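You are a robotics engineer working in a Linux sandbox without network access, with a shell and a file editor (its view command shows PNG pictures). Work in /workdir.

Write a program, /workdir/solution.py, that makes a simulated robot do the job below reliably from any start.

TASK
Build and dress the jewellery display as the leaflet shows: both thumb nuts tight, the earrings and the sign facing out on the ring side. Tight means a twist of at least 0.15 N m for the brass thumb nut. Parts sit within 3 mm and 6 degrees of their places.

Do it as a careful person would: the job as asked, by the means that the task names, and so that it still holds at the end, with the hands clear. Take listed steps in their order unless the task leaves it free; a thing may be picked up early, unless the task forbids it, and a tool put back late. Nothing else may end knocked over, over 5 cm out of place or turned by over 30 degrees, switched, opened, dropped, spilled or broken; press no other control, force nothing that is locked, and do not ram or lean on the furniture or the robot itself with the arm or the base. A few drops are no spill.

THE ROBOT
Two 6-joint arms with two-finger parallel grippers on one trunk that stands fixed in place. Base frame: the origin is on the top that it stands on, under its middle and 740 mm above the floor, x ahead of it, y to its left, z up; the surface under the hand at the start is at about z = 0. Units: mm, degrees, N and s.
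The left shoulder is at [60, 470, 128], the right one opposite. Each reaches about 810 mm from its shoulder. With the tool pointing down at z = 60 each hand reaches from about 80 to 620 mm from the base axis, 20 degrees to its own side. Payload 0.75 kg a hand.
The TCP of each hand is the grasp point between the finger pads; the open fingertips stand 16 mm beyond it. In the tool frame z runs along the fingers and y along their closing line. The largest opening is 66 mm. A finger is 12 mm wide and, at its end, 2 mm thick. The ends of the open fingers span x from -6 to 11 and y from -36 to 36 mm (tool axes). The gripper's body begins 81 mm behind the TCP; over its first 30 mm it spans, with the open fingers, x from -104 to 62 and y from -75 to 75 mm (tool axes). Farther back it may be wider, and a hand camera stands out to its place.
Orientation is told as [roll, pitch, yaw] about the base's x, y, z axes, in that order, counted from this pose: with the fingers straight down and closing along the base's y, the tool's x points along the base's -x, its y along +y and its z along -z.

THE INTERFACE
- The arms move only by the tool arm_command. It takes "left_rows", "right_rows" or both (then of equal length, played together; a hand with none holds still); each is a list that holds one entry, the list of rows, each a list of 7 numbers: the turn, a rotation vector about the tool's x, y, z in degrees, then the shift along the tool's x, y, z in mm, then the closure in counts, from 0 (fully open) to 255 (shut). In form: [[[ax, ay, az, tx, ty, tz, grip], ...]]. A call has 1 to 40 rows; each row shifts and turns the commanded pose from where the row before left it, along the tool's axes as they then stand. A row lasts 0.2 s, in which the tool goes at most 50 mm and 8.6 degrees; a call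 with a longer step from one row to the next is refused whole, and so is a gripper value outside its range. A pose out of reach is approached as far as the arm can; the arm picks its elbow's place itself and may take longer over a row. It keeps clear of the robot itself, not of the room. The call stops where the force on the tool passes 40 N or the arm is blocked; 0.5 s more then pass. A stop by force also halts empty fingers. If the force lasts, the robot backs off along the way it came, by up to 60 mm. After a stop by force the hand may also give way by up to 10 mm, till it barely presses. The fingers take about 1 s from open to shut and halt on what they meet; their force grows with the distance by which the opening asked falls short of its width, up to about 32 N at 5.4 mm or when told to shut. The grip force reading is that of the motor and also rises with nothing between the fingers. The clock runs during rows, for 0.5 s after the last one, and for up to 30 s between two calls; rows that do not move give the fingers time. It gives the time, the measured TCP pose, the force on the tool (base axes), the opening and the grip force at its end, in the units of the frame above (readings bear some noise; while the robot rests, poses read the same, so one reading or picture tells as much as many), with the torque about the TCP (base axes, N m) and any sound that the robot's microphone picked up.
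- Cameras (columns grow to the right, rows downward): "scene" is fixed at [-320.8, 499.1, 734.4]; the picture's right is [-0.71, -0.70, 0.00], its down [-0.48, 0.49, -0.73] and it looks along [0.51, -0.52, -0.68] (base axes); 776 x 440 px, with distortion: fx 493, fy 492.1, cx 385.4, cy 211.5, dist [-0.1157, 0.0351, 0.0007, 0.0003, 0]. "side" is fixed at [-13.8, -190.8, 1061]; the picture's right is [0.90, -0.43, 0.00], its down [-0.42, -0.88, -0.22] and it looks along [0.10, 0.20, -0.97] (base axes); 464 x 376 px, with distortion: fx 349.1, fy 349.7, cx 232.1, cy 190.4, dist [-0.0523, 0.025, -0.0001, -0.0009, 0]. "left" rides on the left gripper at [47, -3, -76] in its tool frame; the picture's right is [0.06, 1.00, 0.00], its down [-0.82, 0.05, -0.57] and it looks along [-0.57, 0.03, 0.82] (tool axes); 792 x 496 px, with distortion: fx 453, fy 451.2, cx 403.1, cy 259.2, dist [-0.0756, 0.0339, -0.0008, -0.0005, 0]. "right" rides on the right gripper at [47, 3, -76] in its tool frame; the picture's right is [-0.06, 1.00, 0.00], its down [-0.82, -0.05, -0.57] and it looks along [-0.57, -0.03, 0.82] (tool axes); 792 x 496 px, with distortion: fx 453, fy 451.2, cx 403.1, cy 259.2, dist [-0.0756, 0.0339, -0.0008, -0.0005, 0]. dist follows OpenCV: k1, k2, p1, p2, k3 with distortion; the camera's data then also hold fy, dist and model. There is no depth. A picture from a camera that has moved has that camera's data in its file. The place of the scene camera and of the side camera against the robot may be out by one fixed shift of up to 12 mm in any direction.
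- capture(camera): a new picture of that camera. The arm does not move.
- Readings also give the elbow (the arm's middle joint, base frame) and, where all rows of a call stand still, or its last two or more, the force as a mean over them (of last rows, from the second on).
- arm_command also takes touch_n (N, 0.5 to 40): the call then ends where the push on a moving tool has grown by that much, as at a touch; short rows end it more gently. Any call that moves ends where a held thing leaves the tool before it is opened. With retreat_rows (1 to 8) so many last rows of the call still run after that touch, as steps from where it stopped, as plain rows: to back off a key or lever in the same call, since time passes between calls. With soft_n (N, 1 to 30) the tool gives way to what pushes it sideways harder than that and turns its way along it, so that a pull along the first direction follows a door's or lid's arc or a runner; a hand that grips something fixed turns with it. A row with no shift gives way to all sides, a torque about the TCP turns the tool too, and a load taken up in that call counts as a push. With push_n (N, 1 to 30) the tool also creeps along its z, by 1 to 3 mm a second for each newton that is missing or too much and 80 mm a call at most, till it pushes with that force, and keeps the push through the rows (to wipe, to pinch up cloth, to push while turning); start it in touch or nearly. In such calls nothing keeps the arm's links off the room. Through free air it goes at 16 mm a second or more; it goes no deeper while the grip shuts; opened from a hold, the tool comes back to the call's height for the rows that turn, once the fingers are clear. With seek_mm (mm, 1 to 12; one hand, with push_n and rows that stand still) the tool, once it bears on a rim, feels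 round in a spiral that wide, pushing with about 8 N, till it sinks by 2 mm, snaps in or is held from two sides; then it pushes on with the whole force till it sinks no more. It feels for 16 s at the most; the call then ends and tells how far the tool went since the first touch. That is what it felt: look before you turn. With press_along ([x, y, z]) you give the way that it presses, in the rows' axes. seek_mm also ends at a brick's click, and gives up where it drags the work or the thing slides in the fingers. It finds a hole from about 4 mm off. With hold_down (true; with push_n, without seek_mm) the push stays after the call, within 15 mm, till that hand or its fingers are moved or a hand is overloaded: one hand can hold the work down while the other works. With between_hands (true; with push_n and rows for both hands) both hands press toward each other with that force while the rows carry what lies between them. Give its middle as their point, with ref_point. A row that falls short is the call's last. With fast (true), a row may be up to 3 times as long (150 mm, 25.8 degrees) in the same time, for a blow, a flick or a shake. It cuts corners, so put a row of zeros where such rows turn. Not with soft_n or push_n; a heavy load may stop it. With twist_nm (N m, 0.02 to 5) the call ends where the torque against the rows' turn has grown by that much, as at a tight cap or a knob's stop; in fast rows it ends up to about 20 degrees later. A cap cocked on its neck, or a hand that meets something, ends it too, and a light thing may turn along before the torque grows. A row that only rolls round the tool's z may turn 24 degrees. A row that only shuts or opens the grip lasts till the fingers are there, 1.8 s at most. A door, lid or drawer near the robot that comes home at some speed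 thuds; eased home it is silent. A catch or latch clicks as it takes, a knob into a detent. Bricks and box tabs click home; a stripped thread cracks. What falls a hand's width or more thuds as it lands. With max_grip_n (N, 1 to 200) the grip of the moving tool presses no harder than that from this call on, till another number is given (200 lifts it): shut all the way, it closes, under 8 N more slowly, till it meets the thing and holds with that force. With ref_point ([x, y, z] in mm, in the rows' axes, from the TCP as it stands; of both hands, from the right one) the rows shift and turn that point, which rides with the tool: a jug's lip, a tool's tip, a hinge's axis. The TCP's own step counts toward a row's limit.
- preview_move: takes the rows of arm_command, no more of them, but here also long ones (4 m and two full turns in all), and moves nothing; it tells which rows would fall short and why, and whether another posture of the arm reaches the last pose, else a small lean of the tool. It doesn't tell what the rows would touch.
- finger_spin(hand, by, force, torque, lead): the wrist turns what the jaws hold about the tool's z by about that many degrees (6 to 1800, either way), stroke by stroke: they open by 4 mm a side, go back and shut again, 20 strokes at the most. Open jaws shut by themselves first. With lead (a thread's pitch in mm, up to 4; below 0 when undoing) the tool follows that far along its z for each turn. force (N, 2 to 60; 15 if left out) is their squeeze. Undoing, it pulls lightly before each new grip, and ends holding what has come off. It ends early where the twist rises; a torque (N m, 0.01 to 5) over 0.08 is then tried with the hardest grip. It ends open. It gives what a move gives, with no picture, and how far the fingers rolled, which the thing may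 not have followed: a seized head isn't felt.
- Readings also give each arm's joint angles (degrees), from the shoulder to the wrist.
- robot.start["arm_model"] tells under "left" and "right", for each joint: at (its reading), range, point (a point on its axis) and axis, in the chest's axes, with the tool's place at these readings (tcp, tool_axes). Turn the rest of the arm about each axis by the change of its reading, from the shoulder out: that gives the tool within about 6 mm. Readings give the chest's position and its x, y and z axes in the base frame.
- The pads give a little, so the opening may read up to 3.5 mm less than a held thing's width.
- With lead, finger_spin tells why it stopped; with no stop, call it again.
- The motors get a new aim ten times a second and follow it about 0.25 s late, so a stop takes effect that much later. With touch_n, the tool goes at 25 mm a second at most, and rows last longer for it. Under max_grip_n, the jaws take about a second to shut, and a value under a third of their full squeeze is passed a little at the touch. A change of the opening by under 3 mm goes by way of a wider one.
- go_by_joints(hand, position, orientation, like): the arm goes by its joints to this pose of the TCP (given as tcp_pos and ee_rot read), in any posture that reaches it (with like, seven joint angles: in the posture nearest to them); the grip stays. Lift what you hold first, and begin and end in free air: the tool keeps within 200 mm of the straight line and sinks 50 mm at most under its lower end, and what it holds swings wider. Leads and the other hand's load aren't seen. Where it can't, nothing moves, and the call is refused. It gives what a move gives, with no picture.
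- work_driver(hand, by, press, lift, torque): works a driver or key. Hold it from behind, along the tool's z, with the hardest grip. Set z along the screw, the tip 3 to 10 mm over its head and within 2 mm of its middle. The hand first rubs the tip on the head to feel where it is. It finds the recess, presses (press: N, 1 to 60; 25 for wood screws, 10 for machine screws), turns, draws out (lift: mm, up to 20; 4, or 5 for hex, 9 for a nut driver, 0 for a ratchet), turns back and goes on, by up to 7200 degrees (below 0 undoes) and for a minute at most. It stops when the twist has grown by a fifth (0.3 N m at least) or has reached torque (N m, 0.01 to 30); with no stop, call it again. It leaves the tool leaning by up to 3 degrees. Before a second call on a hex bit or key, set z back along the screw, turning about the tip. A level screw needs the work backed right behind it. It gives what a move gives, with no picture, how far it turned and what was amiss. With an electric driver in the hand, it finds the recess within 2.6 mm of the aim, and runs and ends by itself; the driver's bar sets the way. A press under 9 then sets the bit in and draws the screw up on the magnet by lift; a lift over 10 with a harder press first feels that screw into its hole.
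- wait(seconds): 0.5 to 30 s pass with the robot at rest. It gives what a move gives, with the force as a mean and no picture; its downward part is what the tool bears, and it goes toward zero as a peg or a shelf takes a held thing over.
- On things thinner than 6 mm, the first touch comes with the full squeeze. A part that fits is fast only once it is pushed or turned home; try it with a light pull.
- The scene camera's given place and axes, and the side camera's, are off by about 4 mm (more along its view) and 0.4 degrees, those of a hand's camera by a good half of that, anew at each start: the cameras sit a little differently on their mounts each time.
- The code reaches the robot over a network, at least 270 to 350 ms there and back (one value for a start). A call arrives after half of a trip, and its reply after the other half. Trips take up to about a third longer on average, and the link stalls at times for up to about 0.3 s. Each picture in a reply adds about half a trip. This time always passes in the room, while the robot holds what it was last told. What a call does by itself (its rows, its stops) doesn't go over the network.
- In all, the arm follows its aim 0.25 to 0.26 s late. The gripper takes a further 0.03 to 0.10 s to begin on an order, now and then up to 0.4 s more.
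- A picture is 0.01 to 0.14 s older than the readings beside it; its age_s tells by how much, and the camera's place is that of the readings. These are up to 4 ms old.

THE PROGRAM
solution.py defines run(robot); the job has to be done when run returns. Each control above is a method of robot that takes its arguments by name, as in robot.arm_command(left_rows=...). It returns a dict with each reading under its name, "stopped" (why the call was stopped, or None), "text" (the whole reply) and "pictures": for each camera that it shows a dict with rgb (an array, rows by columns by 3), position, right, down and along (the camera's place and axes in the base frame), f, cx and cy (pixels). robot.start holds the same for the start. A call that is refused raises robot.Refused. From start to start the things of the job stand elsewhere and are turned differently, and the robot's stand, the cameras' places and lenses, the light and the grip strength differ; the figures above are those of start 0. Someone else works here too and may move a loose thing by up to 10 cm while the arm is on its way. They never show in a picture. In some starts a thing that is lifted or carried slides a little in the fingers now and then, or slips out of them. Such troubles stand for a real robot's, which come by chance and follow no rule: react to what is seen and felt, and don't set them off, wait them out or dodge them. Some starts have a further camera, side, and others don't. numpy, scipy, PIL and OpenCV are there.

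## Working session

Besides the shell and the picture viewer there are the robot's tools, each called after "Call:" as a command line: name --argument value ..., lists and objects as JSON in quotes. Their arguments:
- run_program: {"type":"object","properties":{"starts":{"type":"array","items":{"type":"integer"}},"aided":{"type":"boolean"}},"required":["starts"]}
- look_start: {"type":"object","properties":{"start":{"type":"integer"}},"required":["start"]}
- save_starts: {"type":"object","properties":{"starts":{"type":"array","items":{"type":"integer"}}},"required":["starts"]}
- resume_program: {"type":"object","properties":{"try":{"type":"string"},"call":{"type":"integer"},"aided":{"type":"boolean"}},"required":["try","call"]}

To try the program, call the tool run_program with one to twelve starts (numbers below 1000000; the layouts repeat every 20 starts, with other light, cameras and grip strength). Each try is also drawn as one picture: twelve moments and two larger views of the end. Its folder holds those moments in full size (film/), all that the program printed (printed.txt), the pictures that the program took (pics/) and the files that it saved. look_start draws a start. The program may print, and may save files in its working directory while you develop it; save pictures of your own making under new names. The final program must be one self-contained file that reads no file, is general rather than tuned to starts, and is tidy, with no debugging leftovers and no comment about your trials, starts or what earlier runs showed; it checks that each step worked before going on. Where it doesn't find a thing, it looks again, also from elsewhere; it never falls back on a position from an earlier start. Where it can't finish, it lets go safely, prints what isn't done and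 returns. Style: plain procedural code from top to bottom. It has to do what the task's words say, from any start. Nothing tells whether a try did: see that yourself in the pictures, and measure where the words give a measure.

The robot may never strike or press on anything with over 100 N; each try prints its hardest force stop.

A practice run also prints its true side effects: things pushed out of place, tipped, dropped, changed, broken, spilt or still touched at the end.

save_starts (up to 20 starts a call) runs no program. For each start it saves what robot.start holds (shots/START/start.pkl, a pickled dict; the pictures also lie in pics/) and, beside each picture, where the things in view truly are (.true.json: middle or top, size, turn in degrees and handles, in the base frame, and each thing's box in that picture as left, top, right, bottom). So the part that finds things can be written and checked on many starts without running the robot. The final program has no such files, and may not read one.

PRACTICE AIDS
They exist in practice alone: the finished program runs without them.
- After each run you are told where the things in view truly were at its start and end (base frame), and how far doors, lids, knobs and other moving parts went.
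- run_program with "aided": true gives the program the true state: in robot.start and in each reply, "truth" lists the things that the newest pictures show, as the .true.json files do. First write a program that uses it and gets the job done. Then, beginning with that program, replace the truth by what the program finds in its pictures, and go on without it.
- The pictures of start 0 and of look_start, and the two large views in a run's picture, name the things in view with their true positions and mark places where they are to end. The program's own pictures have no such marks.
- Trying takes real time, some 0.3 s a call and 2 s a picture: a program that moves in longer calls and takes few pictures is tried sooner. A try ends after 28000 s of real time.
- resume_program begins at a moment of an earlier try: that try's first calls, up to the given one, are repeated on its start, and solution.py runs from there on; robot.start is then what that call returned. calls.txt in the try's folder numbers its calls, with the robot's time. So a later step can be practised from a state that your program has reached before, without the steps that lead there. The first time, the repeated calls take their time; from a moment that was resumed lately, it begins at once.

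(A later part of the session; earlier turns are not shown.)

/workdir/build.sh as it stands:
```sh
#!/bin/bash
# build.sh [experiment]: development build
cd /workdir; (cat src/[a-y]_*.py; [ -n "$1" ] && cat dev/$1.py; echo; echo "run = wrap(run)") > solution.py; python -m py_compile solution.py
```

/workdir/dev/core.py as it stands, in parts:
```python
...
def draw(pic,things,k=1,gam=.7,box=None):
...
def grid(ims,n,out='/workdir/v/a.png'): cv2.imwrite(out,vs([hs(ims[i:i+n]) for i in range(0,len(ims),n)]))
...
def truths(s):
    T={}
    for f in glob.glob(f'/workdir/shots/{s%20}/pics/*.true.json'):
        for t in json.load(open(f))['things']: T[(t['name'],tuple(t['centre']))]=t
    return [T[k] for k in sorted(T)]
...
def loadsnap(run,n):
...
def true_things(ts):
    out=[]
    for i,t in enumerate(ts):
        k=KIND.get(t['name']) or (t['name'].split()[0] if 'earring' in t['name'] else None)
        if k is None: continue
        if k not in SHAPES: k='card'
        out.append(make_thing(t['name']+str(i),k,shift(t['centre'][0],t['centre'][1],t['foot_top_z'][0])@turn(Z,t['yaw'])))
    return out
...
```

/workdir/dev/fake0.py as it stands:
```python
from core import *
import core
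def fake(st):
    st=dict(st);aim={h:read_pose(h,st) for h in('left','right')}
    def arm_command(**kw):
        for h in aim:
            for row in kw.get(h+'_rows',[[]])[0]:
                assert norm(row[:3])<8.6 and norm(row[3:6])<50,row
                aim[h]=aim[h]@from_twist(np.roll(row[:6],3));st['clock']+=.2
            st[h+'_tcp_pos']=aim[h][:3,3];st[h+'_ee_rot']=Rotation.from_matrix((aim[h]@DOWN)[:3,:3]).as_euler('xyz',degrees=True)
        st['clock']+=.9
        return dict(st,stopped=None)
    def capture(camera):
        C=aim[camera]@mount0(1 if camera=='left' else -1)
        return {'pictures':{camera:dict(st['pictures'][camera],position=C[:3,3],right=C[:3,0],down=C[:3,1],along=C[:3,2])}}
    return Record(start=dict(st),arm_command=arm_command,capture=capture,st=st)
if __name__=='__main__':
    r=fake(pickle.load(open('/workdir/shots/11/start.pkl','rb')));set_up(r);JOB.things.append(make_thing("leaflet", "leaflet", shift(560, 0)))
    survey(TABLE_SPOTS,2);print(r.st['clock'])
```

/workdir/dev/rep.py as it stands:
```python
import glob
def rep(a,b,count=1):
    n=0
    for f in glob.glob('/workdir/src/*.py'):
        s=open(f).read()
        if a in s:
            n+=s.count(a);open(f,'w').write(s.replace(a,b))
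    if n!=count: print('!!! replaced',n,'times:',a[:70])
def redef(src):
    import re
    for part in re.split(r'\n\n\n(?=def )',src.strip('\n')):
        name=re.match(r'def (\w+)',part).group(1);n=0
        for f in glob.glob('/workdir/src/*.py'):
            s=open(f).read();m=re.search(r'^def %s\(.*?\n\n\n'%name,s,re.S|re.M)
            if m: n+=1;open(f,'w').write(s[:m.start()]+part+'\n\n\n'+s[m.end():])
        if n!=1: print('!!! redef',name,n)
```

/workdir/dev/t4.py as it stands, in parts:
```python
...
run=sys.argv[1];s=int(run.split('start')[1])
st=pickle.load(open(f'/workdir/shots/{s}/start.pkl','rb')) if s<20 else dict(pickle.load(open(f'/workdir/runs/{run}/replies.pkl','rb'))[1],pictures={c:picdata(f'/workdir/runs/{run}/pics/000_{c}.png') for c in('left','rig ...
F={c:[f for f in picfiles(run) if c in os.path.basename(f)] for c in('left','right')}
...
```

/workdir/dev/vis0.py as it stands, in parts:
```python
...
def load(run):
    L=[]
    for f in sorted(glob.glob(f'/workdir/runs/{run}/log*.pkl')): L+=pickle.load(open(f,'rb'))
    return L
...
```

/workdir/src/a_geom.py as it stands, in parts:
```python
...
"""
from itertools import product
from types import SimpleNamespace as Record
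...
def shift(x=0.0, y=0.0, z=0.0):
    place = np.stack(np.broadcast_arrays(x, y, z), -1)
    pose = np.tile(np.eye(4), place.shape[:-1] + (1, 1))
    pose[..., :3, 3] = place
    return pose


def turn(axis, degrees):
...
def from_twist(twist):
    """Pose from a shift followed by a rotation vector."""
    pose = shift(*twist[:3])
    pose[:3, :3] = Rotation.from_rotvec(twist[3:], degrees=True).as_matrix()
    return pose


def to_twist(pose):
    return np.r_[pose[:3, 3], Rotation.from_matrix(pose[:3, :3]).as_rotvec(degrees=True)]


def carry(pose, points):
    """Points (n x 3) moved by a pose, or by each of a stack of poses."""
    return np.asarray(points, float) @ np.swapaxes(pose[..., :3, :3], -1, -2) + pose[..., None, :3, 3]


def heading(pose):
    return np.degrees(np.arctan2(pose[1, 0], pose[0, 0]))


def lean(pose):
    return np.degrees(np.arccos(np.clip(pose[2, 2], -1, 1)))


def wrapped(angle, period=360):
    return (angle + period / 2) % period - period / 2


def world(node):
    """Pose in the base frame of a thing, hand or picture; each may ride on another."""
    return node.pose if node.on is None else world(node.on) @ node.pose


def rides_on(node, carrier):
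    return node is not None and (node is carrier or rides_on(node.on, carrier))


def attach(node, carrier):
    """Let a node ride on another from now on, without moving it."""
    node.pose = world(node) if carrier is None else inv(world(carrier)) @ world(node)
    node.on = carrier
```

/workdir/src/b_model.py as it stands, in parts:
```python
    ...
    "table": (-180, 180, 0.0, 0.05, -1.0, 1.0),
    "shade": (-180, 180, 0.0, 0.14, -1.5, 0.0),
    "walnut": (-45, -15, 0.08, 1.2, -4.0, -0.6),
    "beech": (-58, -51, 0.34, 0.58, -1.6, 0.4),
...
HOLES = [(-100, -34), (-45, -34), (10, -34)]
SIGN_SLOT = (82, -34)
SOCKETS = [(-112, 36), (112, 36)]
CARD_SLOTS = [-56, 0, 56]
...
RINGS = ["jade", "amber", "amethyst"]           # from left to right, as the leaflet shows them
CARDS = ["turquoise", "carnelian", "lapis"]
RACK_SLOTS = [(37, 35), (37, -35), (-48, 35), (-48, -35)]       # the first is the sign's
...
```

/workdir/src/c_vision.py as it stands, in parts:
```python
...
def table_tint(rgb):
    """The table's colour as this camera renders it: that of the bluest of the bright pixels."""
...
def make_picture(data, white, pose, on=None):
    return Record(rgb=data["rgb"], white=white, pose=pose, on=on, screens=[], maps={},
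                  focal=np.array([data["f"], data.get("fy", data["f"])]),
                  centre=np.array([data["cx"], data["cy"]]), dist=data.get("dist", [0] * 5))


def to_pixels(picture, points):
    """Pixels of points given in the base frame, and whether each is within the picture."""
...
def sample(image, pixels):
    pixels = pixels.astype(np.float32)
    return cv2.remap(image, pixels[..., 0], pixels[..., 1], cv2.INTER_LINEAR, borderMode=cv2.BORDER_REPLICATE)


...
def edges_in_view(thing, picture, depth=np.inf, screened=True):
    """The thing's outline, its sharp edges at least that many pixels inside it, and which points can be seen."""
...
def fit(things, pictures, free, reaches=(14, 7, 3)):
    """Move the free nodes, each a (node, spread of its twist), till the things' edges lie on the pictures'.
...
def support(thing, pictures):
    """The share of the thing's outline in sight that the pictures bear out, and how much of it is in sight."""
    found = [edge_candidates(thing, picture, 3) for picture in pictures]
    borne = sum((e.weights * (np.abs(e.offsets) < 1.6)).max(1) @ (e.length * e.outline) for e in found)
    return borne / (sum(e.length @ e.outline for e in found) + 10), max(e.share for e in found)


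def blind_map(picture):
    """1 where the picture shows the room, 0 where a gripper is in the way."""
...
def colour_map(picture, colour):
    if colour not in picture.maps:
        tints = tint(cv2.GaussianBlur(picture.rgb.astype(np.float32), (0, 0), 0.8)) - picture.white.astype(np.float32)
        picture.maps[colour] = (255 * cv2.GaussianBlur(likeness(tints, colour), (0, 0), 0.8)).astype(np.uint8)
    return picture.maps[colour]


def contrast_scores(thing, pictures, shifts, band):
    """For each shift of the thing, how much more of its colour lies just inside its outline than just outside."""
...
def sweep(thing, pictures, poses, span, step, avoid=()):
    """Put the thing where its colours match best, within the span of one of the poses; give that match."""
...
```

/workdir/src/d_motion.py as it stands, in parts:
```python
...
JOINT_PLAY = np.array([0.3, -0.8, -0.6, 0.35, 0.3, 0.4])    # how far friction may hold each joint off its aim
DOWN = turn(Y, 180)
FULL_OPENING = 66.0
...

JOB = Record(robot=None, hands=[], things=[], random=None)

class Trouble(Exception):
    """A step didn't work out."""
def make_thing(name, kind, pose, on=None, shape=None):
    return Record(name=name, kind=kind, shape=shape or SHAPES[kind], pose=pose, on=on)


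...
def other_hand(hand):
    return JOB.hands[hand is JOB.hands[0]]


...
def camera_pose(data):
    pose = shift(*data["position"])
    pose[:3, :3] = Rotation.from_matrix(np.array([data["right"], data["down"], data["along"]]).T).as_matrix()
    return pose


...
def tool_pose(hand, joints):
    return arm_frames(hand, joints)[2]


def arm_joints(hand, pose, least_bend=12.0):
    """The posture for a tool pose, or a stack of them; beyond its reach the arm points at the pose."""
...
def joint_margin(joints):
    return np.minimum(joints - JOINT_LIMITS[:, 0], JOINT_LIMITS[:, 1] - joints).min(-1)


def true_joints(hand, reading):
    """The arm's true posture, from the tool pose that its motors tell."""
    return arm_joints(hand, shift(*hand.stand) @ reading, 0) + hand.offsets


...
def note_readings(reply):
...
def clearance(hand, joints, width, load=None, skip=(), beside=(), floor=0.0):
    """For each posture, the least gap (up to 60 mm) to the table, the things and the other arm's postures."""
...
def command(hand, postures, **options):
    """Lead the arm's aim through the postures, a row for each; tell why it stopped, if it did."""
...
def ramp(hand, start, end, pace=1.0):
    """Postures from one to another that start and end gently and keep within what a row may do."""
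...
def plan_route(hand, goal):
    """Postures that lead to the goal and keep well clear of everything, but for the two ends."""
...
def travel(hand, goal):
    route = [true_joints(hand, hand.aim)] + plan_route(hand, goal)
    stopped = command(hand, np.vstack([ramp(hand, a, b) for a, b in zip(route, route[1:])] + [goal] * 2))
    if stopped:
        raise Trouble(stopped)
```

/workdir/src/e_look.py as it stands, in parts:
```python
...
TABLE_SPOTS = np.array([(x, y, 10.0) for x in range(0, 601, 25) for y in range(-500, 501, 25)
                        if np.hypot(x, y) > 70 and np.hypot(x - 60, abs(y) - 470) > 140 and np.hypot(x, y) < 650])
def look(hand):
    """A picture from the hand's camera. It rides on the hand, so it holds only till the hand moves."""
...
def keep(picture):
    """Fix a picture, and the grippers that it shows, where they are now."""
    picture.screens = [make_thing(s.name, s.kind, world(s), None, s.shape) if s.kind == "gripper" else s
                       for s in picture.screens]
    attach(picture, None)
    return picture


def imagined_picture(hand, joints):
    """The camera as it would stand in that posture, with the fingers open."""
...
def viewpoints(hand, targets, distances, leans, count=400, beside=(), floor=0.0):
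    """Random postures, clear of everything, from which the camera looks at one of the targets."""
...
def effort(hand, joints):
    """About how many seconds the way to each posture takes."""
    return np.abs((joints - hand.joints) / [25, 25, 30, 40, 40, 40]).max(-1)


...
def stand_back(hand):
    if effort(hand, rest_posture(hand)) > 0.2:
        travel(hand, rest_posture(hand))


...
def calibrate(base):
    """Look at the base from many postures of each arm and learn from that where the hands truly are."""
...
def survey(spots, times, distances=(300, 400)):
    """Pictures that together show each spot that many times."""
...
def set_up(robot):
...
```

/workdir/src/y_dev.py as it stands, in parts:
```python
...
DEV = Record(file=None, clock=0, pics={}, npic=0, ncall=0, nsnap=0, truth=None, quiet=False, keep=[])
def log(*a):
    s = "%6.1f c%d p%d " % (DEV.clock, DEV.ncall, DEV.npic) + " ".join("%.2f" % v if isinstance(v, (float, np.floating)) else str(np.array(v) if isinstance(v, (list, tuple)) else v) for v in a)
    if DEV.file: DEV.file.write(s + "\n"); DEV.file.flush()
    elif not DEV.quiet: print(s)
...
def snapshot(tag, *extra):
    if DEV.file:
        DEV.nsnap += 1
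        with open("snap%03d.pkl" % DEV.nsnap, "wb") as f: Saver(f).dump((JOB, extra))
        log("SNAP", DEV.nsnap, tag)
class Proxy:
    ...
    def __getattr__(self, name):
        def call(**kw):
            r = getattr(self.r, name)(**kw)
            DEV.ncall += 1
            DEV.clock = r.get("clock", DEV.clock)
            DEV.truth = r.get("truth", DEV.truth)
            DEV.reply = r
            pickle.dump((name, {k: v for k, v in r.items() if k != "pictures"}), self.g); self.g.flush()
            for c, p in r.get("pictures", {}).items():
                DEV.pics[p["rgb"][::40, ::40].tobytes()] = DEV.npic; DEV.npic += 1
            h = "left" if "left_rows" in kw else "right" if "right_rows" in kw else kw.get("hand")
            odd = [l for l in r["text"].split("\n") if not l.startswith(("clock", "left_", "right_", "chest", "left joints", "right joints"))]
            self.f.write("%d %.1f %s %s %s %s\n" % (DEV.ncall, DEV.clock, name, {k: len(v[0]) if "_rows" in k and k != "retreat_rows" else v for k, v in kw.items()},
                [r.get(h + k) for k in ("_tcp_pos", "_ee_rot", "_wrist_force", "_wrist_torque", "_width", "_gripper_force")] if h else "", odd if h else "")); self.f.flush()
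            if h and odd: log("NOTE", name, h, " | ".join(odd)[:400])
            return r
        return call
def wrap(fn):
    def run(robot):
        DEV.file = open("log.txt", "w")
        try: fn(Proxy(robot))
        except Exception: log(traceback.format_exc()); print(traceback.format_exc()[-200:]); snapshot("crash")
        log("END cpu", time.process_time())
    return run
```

```bash
cd /workdir/dev && cat > ../src/f_find.py <<'EOF'
# ---------------------------------------------------------------------------
# Finding the parts
# ---------------------------------------------------------------------------

# How unsure the twist is of a thing on the table, of a card in its slot, of a hand, and of what it holds.
ON_TABLE = [4, 4, 0.1, 0.05, 0.05, 4]
IN_SLOT = [0.5, 0.5, 0.1, 1.5, 0.1, 0.5]
OF_HAND = [1.2, 1.2, 1.2, 0.25, 0.25, 0.25]
IN_HAND = [2.5, 0.6, 2.5, 1.5, 4, 1]

LOOSE_KINDS = ["rack", "shelf", "post", "post", "cone", "cone", "cone", "nut", "nut"] + RINGS
LOOKALIKES = {"nut": "amber", "amber": "nut"}


def resting_poses(kind):
    """The ways in which a kind of thing may stand on the table, and the step in which to search for it."""
    if kind in ("shelf", "rack"):
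        return [turn(Z, angle) for angle in range(0, 180, 6 if kind == "shelf" else 10)], 10
    return [turn(Z, angle) for angle in ((0, 30, 60) if kind == "post" else (0,))], 4 if kind in ("post", "cone") else 3


def credit(thing, pictures):
    """How well the pictures show the thing's edges and colours where it is thought to be, from 0 to 1."""
    borne, share = support(thing, pictures)
    match = contrast_scores(thing, pictures, np.zeros((1, 3)), 1.6)[0]
    log("credit", thing.name, borne, share, match)
    return borne * match if borne > 0.3 and share > 0.3 else 0.0


def search(thing, pictures, spots):
    """Put the thing at its likeliest place near the spots, away from the other things; tell if it is there."""
    poses, step = resting_poses(thing.kind)
    spots = spots * [1, 1, 0] + [0, 0, thing.shape.boxes[0, :, 2].mean()]
    votes = np.zeros(len(spots))
    for picture in pictures:
        pixels, seen = to_pixels(picture, spots[None])
        nearby = cv2.dilate(colour_map(picture, thing.shape.colour[0]), np.ones((51, 51), np.uint8))
        votes += (seen * sample(blind_map(picture), pixels) * ((sample(nearby, pixels) > 128) - 0.4))[0]
    tiles = np.unique(np.round(spots[votes > 0, :2] / (14 * step)), axis=0) * 14 * step
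    others = [other for other in JOB.things if not rides_on(other, thing)]
    guesses = [make_thing(thing.name, thing.kind, None) for _ in tiles]
    for guess, tile in zip(guesses, tiles):
        guess.match = sweep(guess, pictures, [shift(*tile) @ pose for pose in poses], 7 * step, step, others)
    for guess in sorted(guesses, key=lambda g: -g.match)[:4]:
        sweep(guess, pictures, [guess.pose @ turn(Z, angle) for angle in (-3, -1, 1, 3)], 3 * step, step / 3, others)
        rival = make_thing(thing.name, LOOKALIKES.get(thing.kind, thing.kind), guess.pose)
        for one in (guess, rival):
            fit([one], pictures, [(one, ON_TABLE)])
        if credit(guess, pictures) >= max(0.12, credit(rival, pictures)):
            thing.pose, thing.on = guess.pose, None
            return True
    return False


def find_leaflet():
    data = JOB.robot.start["pictures"]["scene"]
    picture = make_picture(data, table_tint(data["rgb"]), camera_pose(data))
    picture.screens = JOB.hands[0].body + JOB.hands[1].body
    leaflet = make_thing("leaflet", "leaflet", None)
    sweep(leaflet, [picture], [shift(530, 0)], 180, 8)
    return leaflet


def fill_rack(rack, pictures):
    """Tell which way the rack faces, and which card stands in which of its slots."""
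    def filled(way, order):
        return [make_thing(kind, kind, way @ shift(*slot, 13) @ turn(X, -5 * (kind in CARDS)) @ shift(z=-5), rack)
                for kind, slot in zip(("sign",) + order, RACK_SLOTS)]

    fillings = [filled(turn(Z, angle), order) for angle in (0, 180) for order in permutations(CARDS)]
    scores = [sum(contrast_scores(card, pictures, np.zeros((1, 3)), 1.6)[0] for card in cards) for cards in fillings]
    log("rack", scores)
    JOB.things += fillings[np.argmax(scores)]


def find_parts():
    """Survey the table till all parts are found."""
    missing = [make_thing("%s %d" % (kind, k), kind, None) for k, kind in enumerate(LOOSE_KINDS)]
    for _ in range(3):
        pictures = survey(TABLE_SPOTS, 2)
        for thing in list(missing):
            if search(thing, pictures, TABLE_SPOTS):
                missing.remove(thing)
                JOB.things.append(thing)
                if thing.kind == "rack":
                    fill_rack(thing, pictures)
        if not missing:
            return pictures
    raise Trouble("not found: " + ", ".join(thing.kind for thing in missing))


EOF
cat > ../src/g_handle.py <<'EOF'
# ---------------------------------------------------------------------------
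# Picking parts up and setting them in
# ---------------------------------------------------------------------------

ROUND = range(0, 360, 15)

# For each kind: its width between the fingers, the height at which they pinch it, and the turns that leave it alike.
HOLDS = {
    "cone": (16, 22, ROUND), "sign": (3, 33, [0]), "post": (20, 55, [0, 90, 180, 270]),
    "shelf": (36, 6.5, [0, 180]), "nut": (24.6, 6, ROUND),
    **{stone: (24.6, 5, ROUND) for stone in RINGS}, **{stone: (1.6, 55, [0]) for stone in CARDS},
}
FINGER_ROOM = 20.0                      # how much wider than a part the fingers open


def pinch_point(kind):
    """The spot between the pads that holds a part; a nut is held on the axis that the wrist turns about."""
    return shift(0.5 if kind == "nut" else 3.3, 0, 13)


def grips(kind):
    """The tool poses in a part's frame by which it can be held, each with its cost."""
    _, height, turns = HOLDS[kind]
    tilts = (0,) if kind == "nut" else range(-48, 49, 6)
    return [(shift(z=height) @ turn(Z, yaw) @ turn(Y, tilt) @ DOWN @ inv(pinch_point(kind)), (tilt / 14) ** 2)
            for yaw in ((0,) if 180 in turns else (0, 180)) for tilt in tilts]


def standoff(part):
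    """How far the tool backs off till the fingers are clear of the part."""
    return part.shape.corners[:, 2].max() - HOLDS[part.kind][1] + 35 + 25 * (part.kind in RINGS)


def strain(hand, poses, part, rise, near):
    """How awkward each tool pose is for taking or leaving the part; infinite where it can't be done."""
    joints = arm_joints(hand, np.array([poses, shift(z=rise) @ poses, poses @ shift(z=-standoff(part))]))
    margin = joint_margin(joints).min(0)
    costs = np.full(len(poses), np.inf)
    able = (margin > 3) & (np.ptp(joints, axis=0).max(1) < 50)
    if able.any():
        posture, width = joints[0, able], HOLDS[part.kind][0] + FINGER_ROOM
        room = clearance(hand, posture, width, skip=[part, *near], floor=-20).clip(0.1, 30)
        free = (clearance(hand, posture, width) > 0) & (room > 4)
        costs[able] = np.where(free, 40 / margin[able] + 60 / room + (posture[:, 3] / 50) ** 2, np.inf)
    return costs


def carriers(node):
    return [thing for thing in JOB.things if rides_on(node.on, thing)]


def plan_move(part, seat):
    """The easiest way for one hand to take the part to the seat, or None."""
    turns = turn(Z, np.array(HOLDS[part.kind][2], float))
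    plans = []
    for hand, (grip, cost) in product(JOB.hands, grips(part.kind)):
        taking = strain(hand, world(part) @ turns @ grip, part, 25, carriers(part))
        if taking.min() < np.inf:
            leaving = strain(hand, world(seat) @ turns @ grip, part, seat.depth + 22, carriers(seat))
            plans.append(Record(hand=hand, grip=grip, take=turns[taking.argmin()], leave=turns[leaving.argmin()],
                                cost=cost + taking.min() + leaving.min()))
    return min([plan for plan in plans if plan.cost < np.inf], key=lambda plan: plan.cost, default=None)


def measure(hands, things, free, reaches=(24, 12, 6, 3)):
    """Fit the things to new pictures from these hands; give those, and the map from the room to the first hand."""
    pictures = [look(hand) for hand in hands]
    told = hands[0].pose
    fit(things, pictures, free + [(hand, OF_HAND) for hand in hands], reaches)
    log("measure", *[to_twist(inv(tool_pose(h, h.joints)) @ h.pose) for h in hands], *["%s %.2f %.2f" % (t.name, *support(t, [p])) for p in pictures for t in things])
    snapshot("measure", pictures, things)
    return [keep(picture) for picture in pictures], told @ inv(hands[0].pose)


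def pick_up(part, plan):
    hand, width = plan.hand, HOLDS[part.kind][0]
    part.pose = part.pose @ plan.take
    stand_back(other_hand(hand))
    hand.closure = 0
    travel(hand, arm_joints(hand, world(part) @ plan.grip @ shift(z=-standoff(part))))
    things = [part] + carriers(part)
    free = [(part, IN_SLOT), (part.on, ON_TABLE)] if part.on else [(part, ON_TABLE)]
    pictures, to_hand = measure([hand], things, free)
    hand.closure = closure_for(width + FINGER_ROOM)
    goal = to_hand @ world(part) @ plan.grip
    settle(hand, goal @ shift(z=10 - standoff(part)), pinch_point(part.kind), 2.0, 0)
    glide(hand, goal, 40)
    log("at grip", to_twist(inv(goal) @ hand.pose))
    if np.abs((inv(goal) @ hand.pose)[:3, 3]).max() > 1.2:
        settle(hand, goal, pinch_point(part.kind), 1.0, 0)
    pictures, to_hand = measure([hand], things, free)
    hand.pinch.pose = pinch_point(part.kind)
    attach(part, hand.pinch)
    log("before closing", to_twist(hand.pinch.pose @ part.pose @ plan.grip))
    part.pose = shift(y=-carry(part.pose, [[0, 0, HOLDS[part.kind][1]]])[0, 1]) @ part.pose
    set_fingers(hand, 255)
    hand.held = part
    log("gripped", part.name, hand.width, DEV.reply[hand.name + "_gripper_force"])
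    glide(hand, shift(*25 * world(part)[:3, 2]) @ hand.pose, 30)
    log("lifted", hand.width)


def bring_watcher(part, postures):
    """Bring the free hand to where its camera sees the most of the held part and of what lies beneath it."""
    holder = part.on.on
    hand = other_hand(holder)
    target = world(part)[:3, 3]
    near = 130 + 0.9 * part.shape.radius
    options = viewpoints(hand, [target], (near, near + 110), (35, 70), 4000, postures)[:60]
    scores = []
    for joints in options:
        picture = imagined_picture(hand, joints)
        picture.screens += JOB.things + holder.body
        own, rest = (edges_in_view(thing, picture) for thing in (part, JOB.base))
        scores.append((own.length @ own.seen) * own.seen.mean() * (0.2 + rest.seen.mean()))
    log("watcher", len(options), max(scores, default=0))
    if not scores:
        return [holder]
    hand.closure = 0
    travel(hand, options[np.argmax(scores / (1 + 0.03 * effort(hand, options)))])
    return [holder, hand]


def set_in(part, seat, plan):
    hand = plan.hand

    def tool_at(height, to_hand=np.eye(4)):
        return to_hand @ world(seat) @ shift(z=height) @ plan.leave @ inv(hand.pinch.pose @ part.pose)

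    travel(hand, arm_joints(hand, tool_at(seat.depth + 22)))
    hands = bring_watcher(part, [hand.joints, *arm_joints(hand, tool_at(0) @ shift(z=[0, -standoff(part)]))])
    things = [part] + [thing for thing in JOB.things if rides_on(thing, JOB.base)]
    free = [(hand.pinch, IN_HAND), (JOB.base, ON_TABLE)]
    for attempt in range(4):
        pictures, to_hand = measure(hands, things, free)
        tip = hand.pinch.pose @ part.pose
        miss = landing_miss(hand, tool_at(seat.depth, to_hand), tip)
        log("in hand", to_twist(tip @ plan.grip), "miss", miss)
        if attempt and miss < 0.7:
            break
        settle(hand, tool_at(seat.depth, to_hand), tip, 0.5, 7)
    lower(hand, tool_at(seat.depth - 3, to_hand), tip)
    log("entered", to_twist(inv(to_hand @ world(seat) @ plan.leave) @ world(part)), hand.force)
    glide(hand, tool_at(-6, to_hand), 15)
    log("pressed", to_twist(inv(to_hand @ world(seat) @ plan.leave) @ world(part)), hand.force)
    relax(hand)
    set_fingers(hand, closure_for(HOLDS[part.kind][0] + FINGER_ROOM))
    hand.held, part.on, part.pose = None, seat.on, seat.pose
    glide(hand, hand.pose @ shift(z=-standoff(part)), 50)
    pictures, to_hand = measure(hands, things, [(part, [1, 1, 3, 2, 2, 2]), (JOB.base, ON_TABLE)])
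    log("placed", part.name, to_twist(inv(seat.pose) @ part.pose))
    log_truth(part)


EOF
cat >> ../src/d_motion.py <<'EOF'
def closure_for(width):
    return round(max(0, FULL_OPENING - width) / FULL_OPENING * 255)


def set_fingers(hand, closure):
    hand.closure = closure
    note_readings(JOB.robot.arm_command(**{hand.name + "_rows": [[[0, 0, 0, 0, 0, 0, closure]]]}))


def relax(hand):
    """Aim the arm at where it is, so that it presses on nothing."""
    command(hand, np.linspace(true_joints(hand, hand.aim), hand.joints + hand.lag, 3)[1:])


def glide(hand, goal, speed, **options):
    """Lead the tool along a straight line, with each joint's aim ahead by what its friction takes."""
    start = tool_pose(hand, hand.joints)
    twist = to_twist(inv(start) @ goal)
    count = int(max(norm(twist[:3]) / (0.2 * speed), norm(twist[3:]) / 3)) + 1
    path = arm_joints(hand, np.array([start @ from_twist(twist * (k + 1) / count) for k in range(count)]))
    path += hand.lag + np.abs(JOINT_PLAY) * np.tanh((path[-1] - hand.joints) / 0.5)
    return command(hand, [*path, path[-1]], **options)


def swung_to(hand, joints, goal, tip):
    """The posture in which the shoulder alone has brought the tip (a pose on the tool) to its height at the goal."""
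    for _ in range(3):
        place = (tool_pose(hand, joints) @ tip)[:3, 3]
        swing = np.degrees((place[2] - (goal @ tip)[2, 3]) / norm((place - hand.shoulder)[:2]))
        joints = joints + [0, swing, 0, 0, 0, 0]
    return joints


def landing_miss(hand, goal, tip):
    """How far from its goal the tip would land if the shoulder alone lowered it."""
    return norm(((tool_pose(hand, swung_to(hand, hand.joints, goal, tip)) - goal) @ tip)[:3, 3])


def settle(hand, goal, tip, tolerance, hover):
    """Bring the tip to its goal, or that far above it. Each joint comes from the same side each time."""
    posture = swung_to(hand, arm_joints(hand, goal), shift(z=hover) @ goal, tip)
    for attempt in range(12):
        stopped = command(hand, posture + hand.lag + np.outer([2, 2, 1.25, 0.5, -0.25, -1, -1], JOINT_PLAY))
        if stopped:
            raise Trouble(stopped)
        hand.lag = (hand.lag + (posture - hand.joints) * (0.5 if attempt else 0.9)).clip(-2, 2)
        miss = landing_miss(hand, goal, tip) if hover else norm(((hand.pose - goal) @ tip)[:3, 3])
        log("settle", miss, hand.joints - posture, hand.lag)
        if miss < tolerance * (1 + attempt / 10):
            return


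def lower(hand, goal, tip):
    """Lower the tip by the shoulder alone, while friction holds the other joints where they have settled."""
    aim = true_joints(hand, hand.aim)
    return command(hand, aim + np.outer([0.25, 0.5, 0.75, 1, 1], swung_to(hand, hand.joints, goal, tip) - hand.joints))


EOF
cat > /tmp/p.py <<'EOF'
import sys; sys.path.insert(0,'/workdir/dev')
from rep import *
rep('''    "shade": (-180, 180, 0.0, 0.14, -1.5, 0.0),
''','')
rep('from itertools import product','from itertools import permutations, product')
rep('things=[], random=None)','things=[], base=None, random=None)')
rep('''    route = [true_joints(hand, hand.aim)] + plan_route(hand, goal)
    stopped = command(hand, np.vstack([ramp(hand, a, b) for a, b in zip(route, route[1:])] + [goal] * 2))''','''    route = [true_joints(hand, hand.aim)] + [joints + hand.lag for joints in plan_route(hand, goal)]
    stopped = command(hand, np.vstack([ramp(hand, a, b) for a, b in zip(route, route[1:])] + route[-1:] * 2))''')
rep('def wrap(fn):','''def log_truth(part):
    T = [t for t in DEV.truth or [] if isinstance(t, dict)]
    B = [t for t in T if t["name"] == "display base"]
    if B:
        B = shift(*B[0]["centre"][:2]) @ turn(Z, B[0]["yaw"])
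        for t in T:
            c = carry(inv(B), [t["centre"]])[0]
            if part.kind in t["name"] and abs(c[0]) < 140 and abs(c[1]) < 65:
                log("TRUTH", t["name"], c, wrapped(t["yaw"] - heading(B)), {k: v for k, v in t.items() if k not in ("name", "centre", "size", "yaw", "box")})
def wrap(fn):''')
EOF
python /tmp/p.py; cat > x2.py <<'EOF'
def kinds(kind):
    return [t for t in JOB.things if t.kind == kind]

def put(kind, seat):
    plans = [(plan_move(part, seat), part) for part in kinds(kind) if not rides_on(part, JOB.base)]
    plan, part = min([p for p in plans if p[0]], key=lambda p: p[0].cost)
    log("PLAN", part.name, plan.hand.name, plan.cost, 180 - lean(plan.grip))
    pick_up(part, plan)
    set_in(part, seat, plan)
    return part

def run(robot):
    set_up(robot)
    base = JOB.base = make_thing("base", "base", shift(360, 0))
    leaflet = find_leaflet()
    JOB.things.append(leaflet)
    calibrate(base)
    JOB.things.append(base)
    pictures = find_parts()
    fit([leaflet], pictures, [(leaflet, [10, 10, 0.1, 0.1, 0.1, 2])], (24, 10, 3))
    snapshot("found", pictures)
    cones = [put("cone", Record(pose=shift(*at, 18), on=base, depth=8)) for at in HOLES]
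    for stone, cone in zip(RINGS, cones):
        put(stone, Record(pose=shift(z=12), on=cone, depth=42))
    put("sign", Record(pose=shift(*SIGN_SLOT, 16), on=base, depth=10))
    posts = [put("post", Record(pose=shift(*at, 8), on=base, depth=18)) for at in SOCKETS]
EOF
cd ..; ./build.sh x2; cd dev; cat > pl.py <<'EOF'
from core import *
from fake0 import fake
DEV.quiet=True
def layout(s):
    r=fake(pickle.load(open(f'/workdir/shots/{s}/start.pkl','rb')));set_up(r);JOB.things.append(find_leaflet())
    T=true_things(truths(s));C=[t for t in T if t.kind in CARDS+['sign']];sg=[t for t in C if t.kind=='sign'][0]
    rack=make_thing('rack','rack',sg.pose@shift(-37,-35,-8));JOB.things+=T+[rack]
    for t in C:
        if t is not sg: t.pose=t.pose@turn(X,-5)
        attach(t,rack)
    JOB.base=[t for t in T if t.kind=='base'][0];return r
if __name__=='__main__':
  for s in range(20):
    layout(s);base=JOB.base;o=[];t0=time.time()
    def put(kind,seat):
        plans=[(plan_move(p,seat),p) for p in JOB.things if p.kind==kind and not rides_on(p,base)]
        if not plans: o.append(kind[:3]+' ?');return make_thing('x',kind,seat.pose,seat.on)
        plan,part=min(plans,key=lambda p:p[0].cost if p[0] else 1e9)
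        o.append('%s %s%d/%d'%(kind[:3],plan.hand.name[0],round(180-lean(plan.grip)),plan.cost) if plan else kind[:3].upper()+' --')
        part.on,part.pose=seat.on,seat.pose;return part
    cones=[put("cone",Record(pose=shift(*at,18),on=base,depth=8)) for at in HOLES]
    for stone,cone in zip(RINGS,cones): put(stone,Record(pose=shift(z=12),on=cone,depth=42))
    put("sign",Record(pose=shift(*SIGN_SLOT,16),on=base,depth=10))
    posts=[put("post",Record(pose=shift(*at,8),on=base,depth=18)) for at in SOCKETS]
    sh=put('shelf',Record(pose=shift(0,36,103),on=base,depth=24))
    for x,_ in SOCKETS: put('nut',Record(pose=shift(x,0,16),on=sh,depth=8))
    for k,x in zip(CARDS,CARD_SLOTS): put(k,Record(pose=shift(x,0,6),on=sh,depth=10))
    print(s,' '.join(o),'%.0fs'%(time.time()-t0))
EOF
python pl.py
```

```text
0 con l0/5 con l0/6 con l6/8 jad l0/6 amb l6/7 ame l12/10 sig r0/7 pos l6/6 pos r6/6 she l0/19 NUT -- NUT -- TUR -- car r12/8 lap r0/17 5s
1 con l0/5 con l6/6 con l6/6 jad l12/11 amb l6/7 ame l6/7 sig r0/6 pos l6/6 pos r6/6 she l18/14 nut l0/8 nut r0/11 tur r48/23 car r36/14 lap r24/10 4s
2 con l0/5 con l0/6 con l12/7 jad l0/7 amb l6/7 ame r0/8 sig r0/6 pos l6/6 pos r0/6 she r6/7 nut l0/8 nut r0/9 tur r24/12 car r12/7 lap r6/7 4s
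3 con l6/6 con l6/7 con l18/9 jad l6/6 amb l6/7 ame l12/10 sig r0/6 pos l6/6 pos r6/6 she r6/7 nut l0/10 nut r0/7 tur r24/9 car r12/7 lap r6/6 4s
4 con l6/6 con r6/6 con l18/11 jad l6/7 amb l6/8 ame l18/12 sig r0/6 pos l12/7 pos r0/6 she r6/7 NUT -- NUT -- tur r24/11 car r12/8 lap r6/7 4s
5 con l0/6 con l0/6 con l0/6 jad l6/7 amb l6/7 ame l6/7 sig r0/6 pos l6/6 pos r6/6 she l12/9 nut l0/8 NUT -- tur r42/17 car r30/11 lap r18/8 4s
6 con l6/6 con l6/6 con l6/7 jad l6/6 amb l12/15 ame l6/8 sig r0/6 pos l6/6 pos r6/6 she l24/12 nut l0/9 nut r0/11 tur r48/22 car r30/14 lap r24/10 4s
7 con l6/6 con l0/6 con l6/7 jad l12/9 amb l6/7 ame l6/8 sig r0/6 pos l6/6 pos r6/6 she l18/9 nut l0/23 nut r0/8 tur r42/18 car r30/12 lap r18/8 4s
8 con l6/6 con l6/6 con l12/9 jad l6/7 amb l6/7 ame l6/7 sig r0/6 pos l6/6 pos r6/6 she r12/11 nut l0/8 NUT -- tur r30/12 car r18/8 lap r12/7 4s
9 con l6/6 con l6/7 con r6/6 jad l18/11 amb l6/7 ame l18/10 sig r0/6 pos l12/7 pos r6/6 she r18/9 NUT -- NUT -- TUR -- car r24/10 lap r12/7 4s
10 con l6/6 con l12/7 con l24/11 jad l6/7 amb l18/11 ame r6/8 sig r0/6 pos l12/8 pos r6/6 she r18/10 NUT -- NUT -- TUR -- car r24/11 lap r18/8 4s
11 con r12/8 con l24/10 con l12/8 JAD -- amb l24/13 ame l12/12 SIG -- pos r6/6 pos l6/6 she r12/8 nut r0/8 nut l0/8 tur r18/8 car r18/10 lap r24/14 4s
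12 con l0/6 con l6/6 con l12/12 jad l6/7 amb l6/7 ame l12/9 sig r0/6 pos l6/7 pos r6/6 she r12/9 nut l0/9 nut r0/8 tur r30/15 car r18/9 lap r12/7 4s
13 con l0/7 con l6/8 con l18/10 jad l6/7 amb l6/8 ame l18/11 sig r0/6 pos l6/7 pos r6/6 she r12/8 NUT -- NUT -- tur r24/11 car r18/8 lap r6/7 4s
14 con l0/6 con l6/7 con r24/10 jad l0/7 amb l12/8 ame l6/7 sig r0/6 pos l0/5 pos r6/6 SHE -- nut l0/8 nut r0/9 tur r36/15 car r24/10 lap r30/13 4s
15 con l6/6 con l6/6 con l12/8 jad l6/8 amb l6/7 ame r0/10 sig r0/6 pos l6/6 pos r6/6 SHE -- nut l0/15 nut r0/8 TUR -- car r24/11 lap r12/8 4s
16 con l0/5 con l6/6 con l12/10 jad l6/6 amb l12/10 ame r6/7 sig r0/6 pos l6/6 pos r6/6 she r6/27 nut l0/8 nut r0/8 tur r30/12 car r18/8 lap r6/6 4s
17 con l6/6 con l6/7 con l18/10 jad l6/7 amb l12/10 ame r6/8 sig r0/6 pos l12/7 pos r6/6 she r30/13 NUT -- NUT -- tur r48/27 car r36/14 lap r24/11 4s
18 con l6/6 con l6/6 con l12/8 jad l0/7 amb l6/7 ame l18/12 sig r0/6 pos l6/7 pos r6/6 she r24/16 NUT -- nut r0/18 tur r42/19 car r30/12 lap r18/9 4s
19 con l24/10 con l12/7 con l6/7 jad l24/14 amb l12/9 ame l0/7 sig r30/26 pos r6/6 pos l6/6 she l6/7 nut r0/10 nut l0/8 tur r12/8 car r12/9 LAP -- 3s
```

Call:
run_program --starts '[2]' --aided true

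```text
start 2: the program ran to its end; ended at 828 s after 365 calls; force stops 0; side effects: none; picture: runs/011_start2/film.png
truly, at the start (base frame, mm): display base middle [288.0, 8.0, 13.0], turned -97.0 degrees; square post middle [304.0, 198.0, 60.0], turned -66.0 degrees; square post middle [381.0, -205.0, 60.0], turned -63.0 degrees; slotted shelf middle [118.0, -117.0, 8.0], turned -94.0 degrees; ring cone middle [120.0, 112.0, 27.0], turned 107.0 degrees; jade ring middle [246.0, 336.0, 5.0], turned -72.0 degrees; ring cone middle [88.0, 284.0, 27.0], turned -144.0 degrees; amber ring middle [181.0, 286.0, 5.0], turned -160.0 degrees; ring cone middle [407.0, 302.0, 27.0], turned -35.0 degrees; amethyst ring middle [405.0, -54.0, 5.0], turned -132.0 degrees; turquoise earring card middle [228.0, -273.0, 41.0], turned -107.0 degrees; carnelian earring card middle [320.0, -213.0, 41.0], turned -107.0 degrees; lapis earring card middle [253.0, -192.0, 41.0], turned -107.0 degrees; small sign middle [294.0, -294.0, 31.0], turned -107.0 degrees; brass thumb nut middle [253.0, 216.0, 8.0], turned -70.0 degrees; brass thumb nut middle [204.0, -387.0, 8.0], turned -93.0 degrees
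truly, at the end (base frame, mm): display base middle [288.0, 8.0, 13.0], turned -97.0 degrees; square post middle [338.0, 115.0, 70.0], turned -97.0 degrees; square post middle [310.0, -108.0, 70.0], turned 83.0 degrees; slotted shelf middle [118.0, -117.0, 8.0], turned -94.0 degrees; ring cone middle [267.0, 111.0, 46.0], turned 27.0 degrees; jade ring middle [268.0, 111.0, 36.0], turned -139.0 degrees; ring cone middle [253.0, 3.0, 46.0], turned 172.0 degrees; amber ring middle [261.0, 55.0, 36.0], turned -80.0 degrees; ring cone middle [261.0, 56.0, 46.0], turned 21.0 degrees; amethyst ring middle [254.0, 3.0, 36.0], turned -97.0 degrees; turquoise earring card middle [221.0, -271.0, 41.0], turned -108.0 degrees; carnelian earring card middle [319.0, -213.0, 41.0], turned -108.0 degrees; lapis earring card middle [253.0, -191.0, 41.0], turned -108.0 degrees; small sign middle [245.0, -69.0, 39.0], turned -98.0 degrees; brass thumb nut middle [253.0, 216.0, 8.0], turned -70.0 degrees; brass thumb nut middle [204.0, -387.0, 8.0], turned -93.0 degrees
```

```bash
cd /workdir; cat > dev/lg <<'EOF'
#!/bin/bash
# lg RUN [from-pattern] : compact log
f=/workdir/runs/$1/log.txt
sed -n "/${2:-SNAP 1 found}/,\$p" $f | grep -v 'SNAP.*measure' | sed -E 's/ +/ /g; s/\[ /[/g; s/ \]/]/g; s/(^|[^0-9])0\./\1./g; s/^ ?([0-9]+)\.[0-9] /\1 /'
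EOF
chmod +x dev/lg; dev/lg $(ls runs | tail -1) | cut -c1-200 | head -70
```

```text
206 c74 p34 SNAP 1 found
206 c74 p34 PLAN cone 6 left 5.86 .00
244 c76 p35 measure [.1 .05 .22 -. -.26 -.] cone 6 .78 1.00
247 c77 p35 settle 3.64 [-.13 .16 .51 .18 -.56 -.46] [.11 -.14 -.46 -.16 .5 .41]
249 c78 p35 settle .65 [-.26 . .03 .32 -.09 -.44] [.24 -.14 -.48 -.32 .55 .64]
251 c79 p35 at grip [-.33 -.41 -.7 -.02 -.03 .4]
251 c80 p36 measure [.03 .04 .45 .02 -.5 -.01] cone 6 .68 1.00
251 c80 p36 before closing [-.38 -.58 .15 .1 .25 2.92]
253 c81 p36 gripped cone 6 14.50 33.20
255 c82 p36 lifted 14.50
260 c83 p36 watcher 1 70.84
266 c86 p38 measure [.44 -.09 .27 .03 .2 -.03] [.02 .31 -.42 -.04 .06 .03] cone 6 .52 .69 base .94 .36 cone 6 .68 .62 base .97 .31
266 c86 p38 in hand [.35 -.3 -1.36 .01 -.61 2.84] miss 6.86
269 c87 p38 settle 1.49 [.12 -.17 -.1 -.6 .29 .5] [.14 .01 -.39 .22 .28 .19]
272 c88 p38 settle 1.03 [-.07 .11 .25 -.12 -.25 -.31] [.17 -.04 -.52 .28 .41 .34]
274 c89 p38 settle .77 [.13 -.04 -.26 -.05 .33 .48] [.11 -.02 -.39 .31 .24 .1]
276 c90 p38 settle .87 [-.12 .09 .08 .03 -.02 -.32] [.17 -.07 -.43 .29 .25 .26]
278 c91 p38 settle .61 [-.06 -.01 -.07 .09 -.06 -.28] [.2 -.06 -.39 .25 .28 .4]
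278 c93 p40 measure [.53 -.07 .25 .02 -.04 .01] [-.05 .31 -.64 -.09 .03 .01] cone 6 .53 .69 base .95 .30 cone 6 .63 .61 base .97 .29
278 c93 p40 in hand [.41 -.3 -1.53 -.03 -.67 2.72] miss 1.20
282 c94 p40 settle .83 [.03 .19 -.05 .01 -.12 .15] [.17 -.23 -.34 .24 .39 .27]
284 c95 p40 settle .54 [-.01 -.13 .14 -.05 -.07 -.27] [.17 -.17 -.41 .27 .42 .4]
284 c97 p42 measure [.66 -.03 .31 .04 -.02 .03] [-.13 .45 -.79 -.11 .03 -.02] cone 6 .54 .69 base .95 .32 cone 6 .62 .59 base .97 .29
284 c97 p42 in hand [.41 -.3 -1.52 -.04 -.65 2.57] miss 1.06
287 c98 p42 settle .59 [-.05 -.12 -.01 -.03 .1 -.08] [.21 -.06 -.4 .3 .33 .47]
290 c99 p42 settle .58 [-. -.06 .12 .12 -.06 -.1] [.21 -.03 -.46 .24 .36 .52]
292 c100 p42 settle .68 [.08 -.04 .33 -.12 -.27 .08] [.17 -.01 -.63 .3 .5 .48]
294 c101 p42 settle .78 [.04 .02 -.01 .09 .12 .06] [.15 -.02 -.62 .26 .43 .46]
296 c102 p42 settle 1.06 [.16 -.01 -.18 -.1 .06 .36] [.07 -.02 -.53 .31 .4 .28]
299 c103 p42 settle .85 [-.13 .13 .24 .04 -.31 -.31] [.14 -.08 -.65 .29 .56 .43]
301 c104 p42 settle .74 [-. .07 -.06 .06 -.09 .02] [.14 -.12 -.62 .26 .6 .42]
301 c106 p44 measure [.55 . .4 .04 -.02 .02] [-.14 .41 -.62 -.07 .01 -.03] cone 6 .51 .67 base .95 .30 cone 6 .60 .59 base .97 .29
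301 c106 p44 in hand [.42 -.32 -1.57 -.11 -.7 2.42] miss .55
304 c107 p44 entered [-.47 -.42 7.11 .11 .01 .09] [-.6 1.9 5.4]
306 c108 p44 pressed [.54 .52 1.9 .22 -.08 .02] [-.7 .1 15.6]
311 c113 p46 measure [.35 -.11 .46 -.02 .21 .04] [-.13 .21 -.61 -.07 .01 -.03] cone 6 .80 .69 base .94 .57 cone 6 .79 .72 base .97 .30
311 c113 p46 placed cone 6 [-.12 .51 1. -.19 .43 .28]
311 c113 p46 TRUTH ring cone [-99.67 -33.4 46.] 124.00 {'tilt': 0, 'foot_top_z': [19.0, 74.0]}
311 c113 p46 PLAN cone 4 left 6.07 .00
323 c116 p47 measure [.02 -.07 -.96 . -.04 -.] cone 4 .83 1.00
326 c117 p47 settle 2.59 [.25 -.08 .4 -.99 -.22 .61] [-.09 -.04 -.98 1.15 .8 -.13]
328 c118 p47 settle 1.50 [.12 -.22 .31 .04 -.11 .56] [-.15 .06 -1.13 1.13 .85 -.41]
331 c119 p47 at grip [.8 .08 .18 -. .04 .21]
331 c120 p48 measure [.02 -.03 -.8 -.01 -.27 .] cone 4 .71 1.00
331 c120 p48 before closing [-1.38 -.31 -.82 .01 .2 -.96]
333 c121 p48 gripped cone 4 14.50 32.60
335 c122 p48 lifted 14.50
339 c123 p48 watcher 3 60.75
345 c126 p50 measure [.57 . .59 .01 .23 -.01] [.41 .37 -.08 -.12 -.08 .] cone 4 .45 .67 base .94 .21 cone 6 .00 .00 cone 4 .74 .57 base .96 .35 cone 6 .72 .71
345 c126 p50 in hand [-.42 -.13 -2.28 -.1 -.4 -.73] miss 5.65
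348 c127 p50 settle 2.30 [-.26 .34 -.67 .9 .34 -.44] [.09 -.24 -.53 .32 .55 -.01]
350 c128 p50 settle .55 [.01 -.03 -.08 .12 .11 -.01] [.08 -.22 -.49 .26 .49 -.]
350 c130 p52 measure [.62 -.1 .75 . .21 .03] [.42 .39 -.25 -.11 -.02 -.04] cone 4 .42 .63 base .95 .20 cone 6 .00 .00 cone 4 .61 .55 base .96 .33 cone 6 .71 .68
350 c130 p52 in hand [-.17 -1.02 -2.52 -1.76 -.76 -.9] miss .94
354 c131 p52 settle 1.74 [-.19 -.07 .02 -.04 .07 -.62] [.25 -.16 -.51 .3 .43 .55]
356 c132 p52 settle 1.74 [.11 .08 -.08 .2 -.02 .1] [.2 -.2 -.47 .19 .44 .5]
358 c133 p52 settle .75 [.15 -.01 -.22 -.12 .3 .25] [.12 -.2 -.36 .25 .29 .38]
361 c134 p52 settle 1.00 [.13 .08 -.09 -.03 .02 .2] [.06 -.24 -.32 .27 .28 .28]
363 c135 p52 settle .96 [-.22 -.16 .36 .29 -.27 .04] [.17 -.16 -.5 .12 .41 .26]
365 c136 p52 settle 1.28 [-.05 .25 -.32 -.12 .15 -.25] [.2 -.29 -.34 .18 .34 .38]
367 c137 p52 settle .76 [-.01 -.05 .19 .03 -.04 -.06] [.2 -.26 -.43 .17 .36 .41]
367 c139 p54 measure [.9 -.04 .59 .02 .16 .01] [.54 .64 -.35 -.15 . -.03] cone 4 .49 .62 base .94 .18 cone 6 .00 .00 cone 4 .54 .54 base .96 .33 cone 6 .71 .61
367 c139 p54 in hand [-1.08 -1.76 -2.26 -3.05 .76 -1.01] miss 1.36
371 c140 p54 settle 1.05 [.08 .17 -.07 .09 .15 -.04] [.12 -.42 -.37 .09 .22 .45]
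373 c141 p54 settle .16 [-.03 -.16 .01 .01 -.01 .38] [.14 -.34 -.38 .08 .22 .26]
373 c143 p56 measure [.71 -.02 .51 -. .16 .01] [.42 .54 -.3 -.13 -.01 -.02] cone 4 .45 .64 base .95 .19 cone 6 .00 .00 cone 4 .58 .54 base .96 .33 cone 6 .69 .59
373 c143 p56 in hand [-.39 -1.34 -2.46 -2.37 -.37 -1.23] miss .17
376 c144 p56 entered [.39 -1.37 6.64 -.74 -1.36 .33] [.9 -1.5 5.]
378 c145 p56 pressed [.74 .19 1.78 .77 -.48 -.08] [-2.3 6.9 11.5]
384 c150 p58 measure [.51 -.05 .58 -. .17 .02] [.32 .37 -.26 -.13 -.01 -.01] cone 4 .86 .69 base .94 .37 cone 6 .00 .00 cone 4 .70 .70 base .96 .33 cone 6 .73 .71
```

```bash
cd /workdir; dev/lg 011_start2 'p58 TRUTH' | grep -E 'PLAN|gripped|before|watcher|entered|pressed|placed|NOTE|TRUTH (sm|sq|ja)|END' | cut -d' ' -f4- | cut -c1-130; cat > dev/ov.py <<'EOF'
from core import *
import re
# ov.py RUN K pic... : overlays of the measure snapshots that end at these picture counts
run=sys.argv[1];k=float(sys.argv[2]);L=open(f'/workdir/runs/{run}/log.txt').read();ims=[]
for p in sys.argv[3:]:
    n=int(re.findall(r' p%s SNAP (\d+) measure'%p,L)[-1]);P,T=loadsnap(run,n)[:2]
    for pic in P:
        if k>0: ims.append(draw(pic,T,k))
        else:
            u,v=to_pixels(pic,carry(world(T[0]),[T[0].shape.middle*.6]))[0][0].astype(int);r=int(200/-k);u=np.clip(u,r,792-r);v=np.clip(v,r,496-r);ims.append(draw(pic,T,-k,.7,(u-r,v-r,u+r,v+r)))
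grid(ims,int(1620/(792*k)) if k>0 else 4)
EOF
cd dev; python ov.py 011_start2 1 44 56
```

```text
PLAN cone 5 left 7.94 12.00
before closing [-1.09 .81 -1.47 .4 .4 -.75]
gripped cone 5 14.40 32.80
watcher 2 87.59
entered [.4 -.87 2.43 -.3 .13 .27] [-1.7 9.4 -.1]
pressed [.67 -.37 1.2 .09 -.08 .] [.1 -7. 12.1]
placed cone 5 [-.09 .36 .85 -.11 -.04 -.22]
PLAN jade 9 left 7.32 .00
before closing [-1.33 -.12 -.3 -.22 .17 -.39]
gripped jade 9 23.50 33.00
watcher 1 20.40
entered [.27 -.95 39.13 .05 -.24 .33] [.3 2.5 1.]
pressed [.55 .37 .54 .33 -.22 -.41] [-1.8 -.4 12.2]
placed jade 9 [.15 .44 .63 -.28 -.08 -.1]
TRUTH jade ring [-99.79 -32.4 36.] -42.00 {'tilt': 0, 'foot_top_z': [31.0, 40.0]}
PLAN amber 10 left 7.55 6.00
before closing [-.33 -1.25 -1.61 .22 -.18 1.28]
gripped amber 10 22.90 33.00
watcher 2 23.46
entered [-1.09 -2.16 37.17 -.06 .24 .4] [-.8 2.8 1.3]
pressed [1.81 -.3 .96 .21 .06 -.44] [-.9 -1.3 13.1]
placed amber 10 [.81 .37 .75 .82 -.19 .11]
PLAN amethyst 11 right 7.88 6.00
before closing [1. .33 -.17 .04 -.23 1.6]
gripped amethyst 11 23.70 32.80
watcher 0 0
entered [-.38 -.17 37.59 -.19 -.01 -.3] [-2.1 -2.2 1.6]
pressed [.71 .75 1.04 .06 -.48 -.32] [.5 .4 14.]
placed amethyst 11 [-1.1 .64 -1.58 -.28 -.21 .07]
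PLAN sign right 6.28 .00
before closing [.66 -.65 1.2 .55 .11 -.68]
gripped sign 1.90 33.60
watcher 0 0
entered [2.28 .04 6.07 -.55 1.65 .48] [-.9 .2 3.]
pressed [.36 .36 .13 -.11 .2 -.19] [-4.6 -15.1 7.7]
placed sign [.08 .23 -.51 .07 .1 -.61]
TRUTH small sign [81.67 -33.3 39.] -1.00 {'tilt': 0, 'foot_top_z': [16.0, 62.0]}
PLAN post 2 left 6.11 6.00
before closing [-1.89 -1.11 -.92 .08 .1 .63]
gripped post 2 18.80 32.40
watcher 33 109.06
entered [.15 .32 14.03 .17 .07 -.27] [-2.2 5.1 .9]
pressed [1.89 -1.32 2.44 -.42 -.53 -.16] [-2.5 3. 13.6]
placed post 2 [-.47 .01 2.33 -.06 .09 -.15]
TRUTH square post [-112.3 36.59 70.] .00 {'tilt': 0, 'foot_top_z': [10.0, 129.0]}
PLAN post 3 right 6.29 .00
before closing [-.77 1.01 -.51 -.05 -.47 .32]
gripped post 3 19.10 32.50
watcher 12 111.73
entered [.05 .7 13.57 .6 -.35 -.12] [-2.1 -2.1 2.4]
pressed [-.02 -.59 1.75 -.28 -.02 -.11] [.7 1.5 16.1]
placed post 3 [.13 -.26 .9 -.14 -.02 -.05]
TRUTH square post [-112.3 36.59 70.] .00 {'tilt': 0, 'foot_top_z': [10.0, 129.0]}
TRUTH square post [112.45 35.97 70.] -180.00 {'tilt': 0, 'foot_top_z': [10.0, 129.0]}
END cpu 88.80
```

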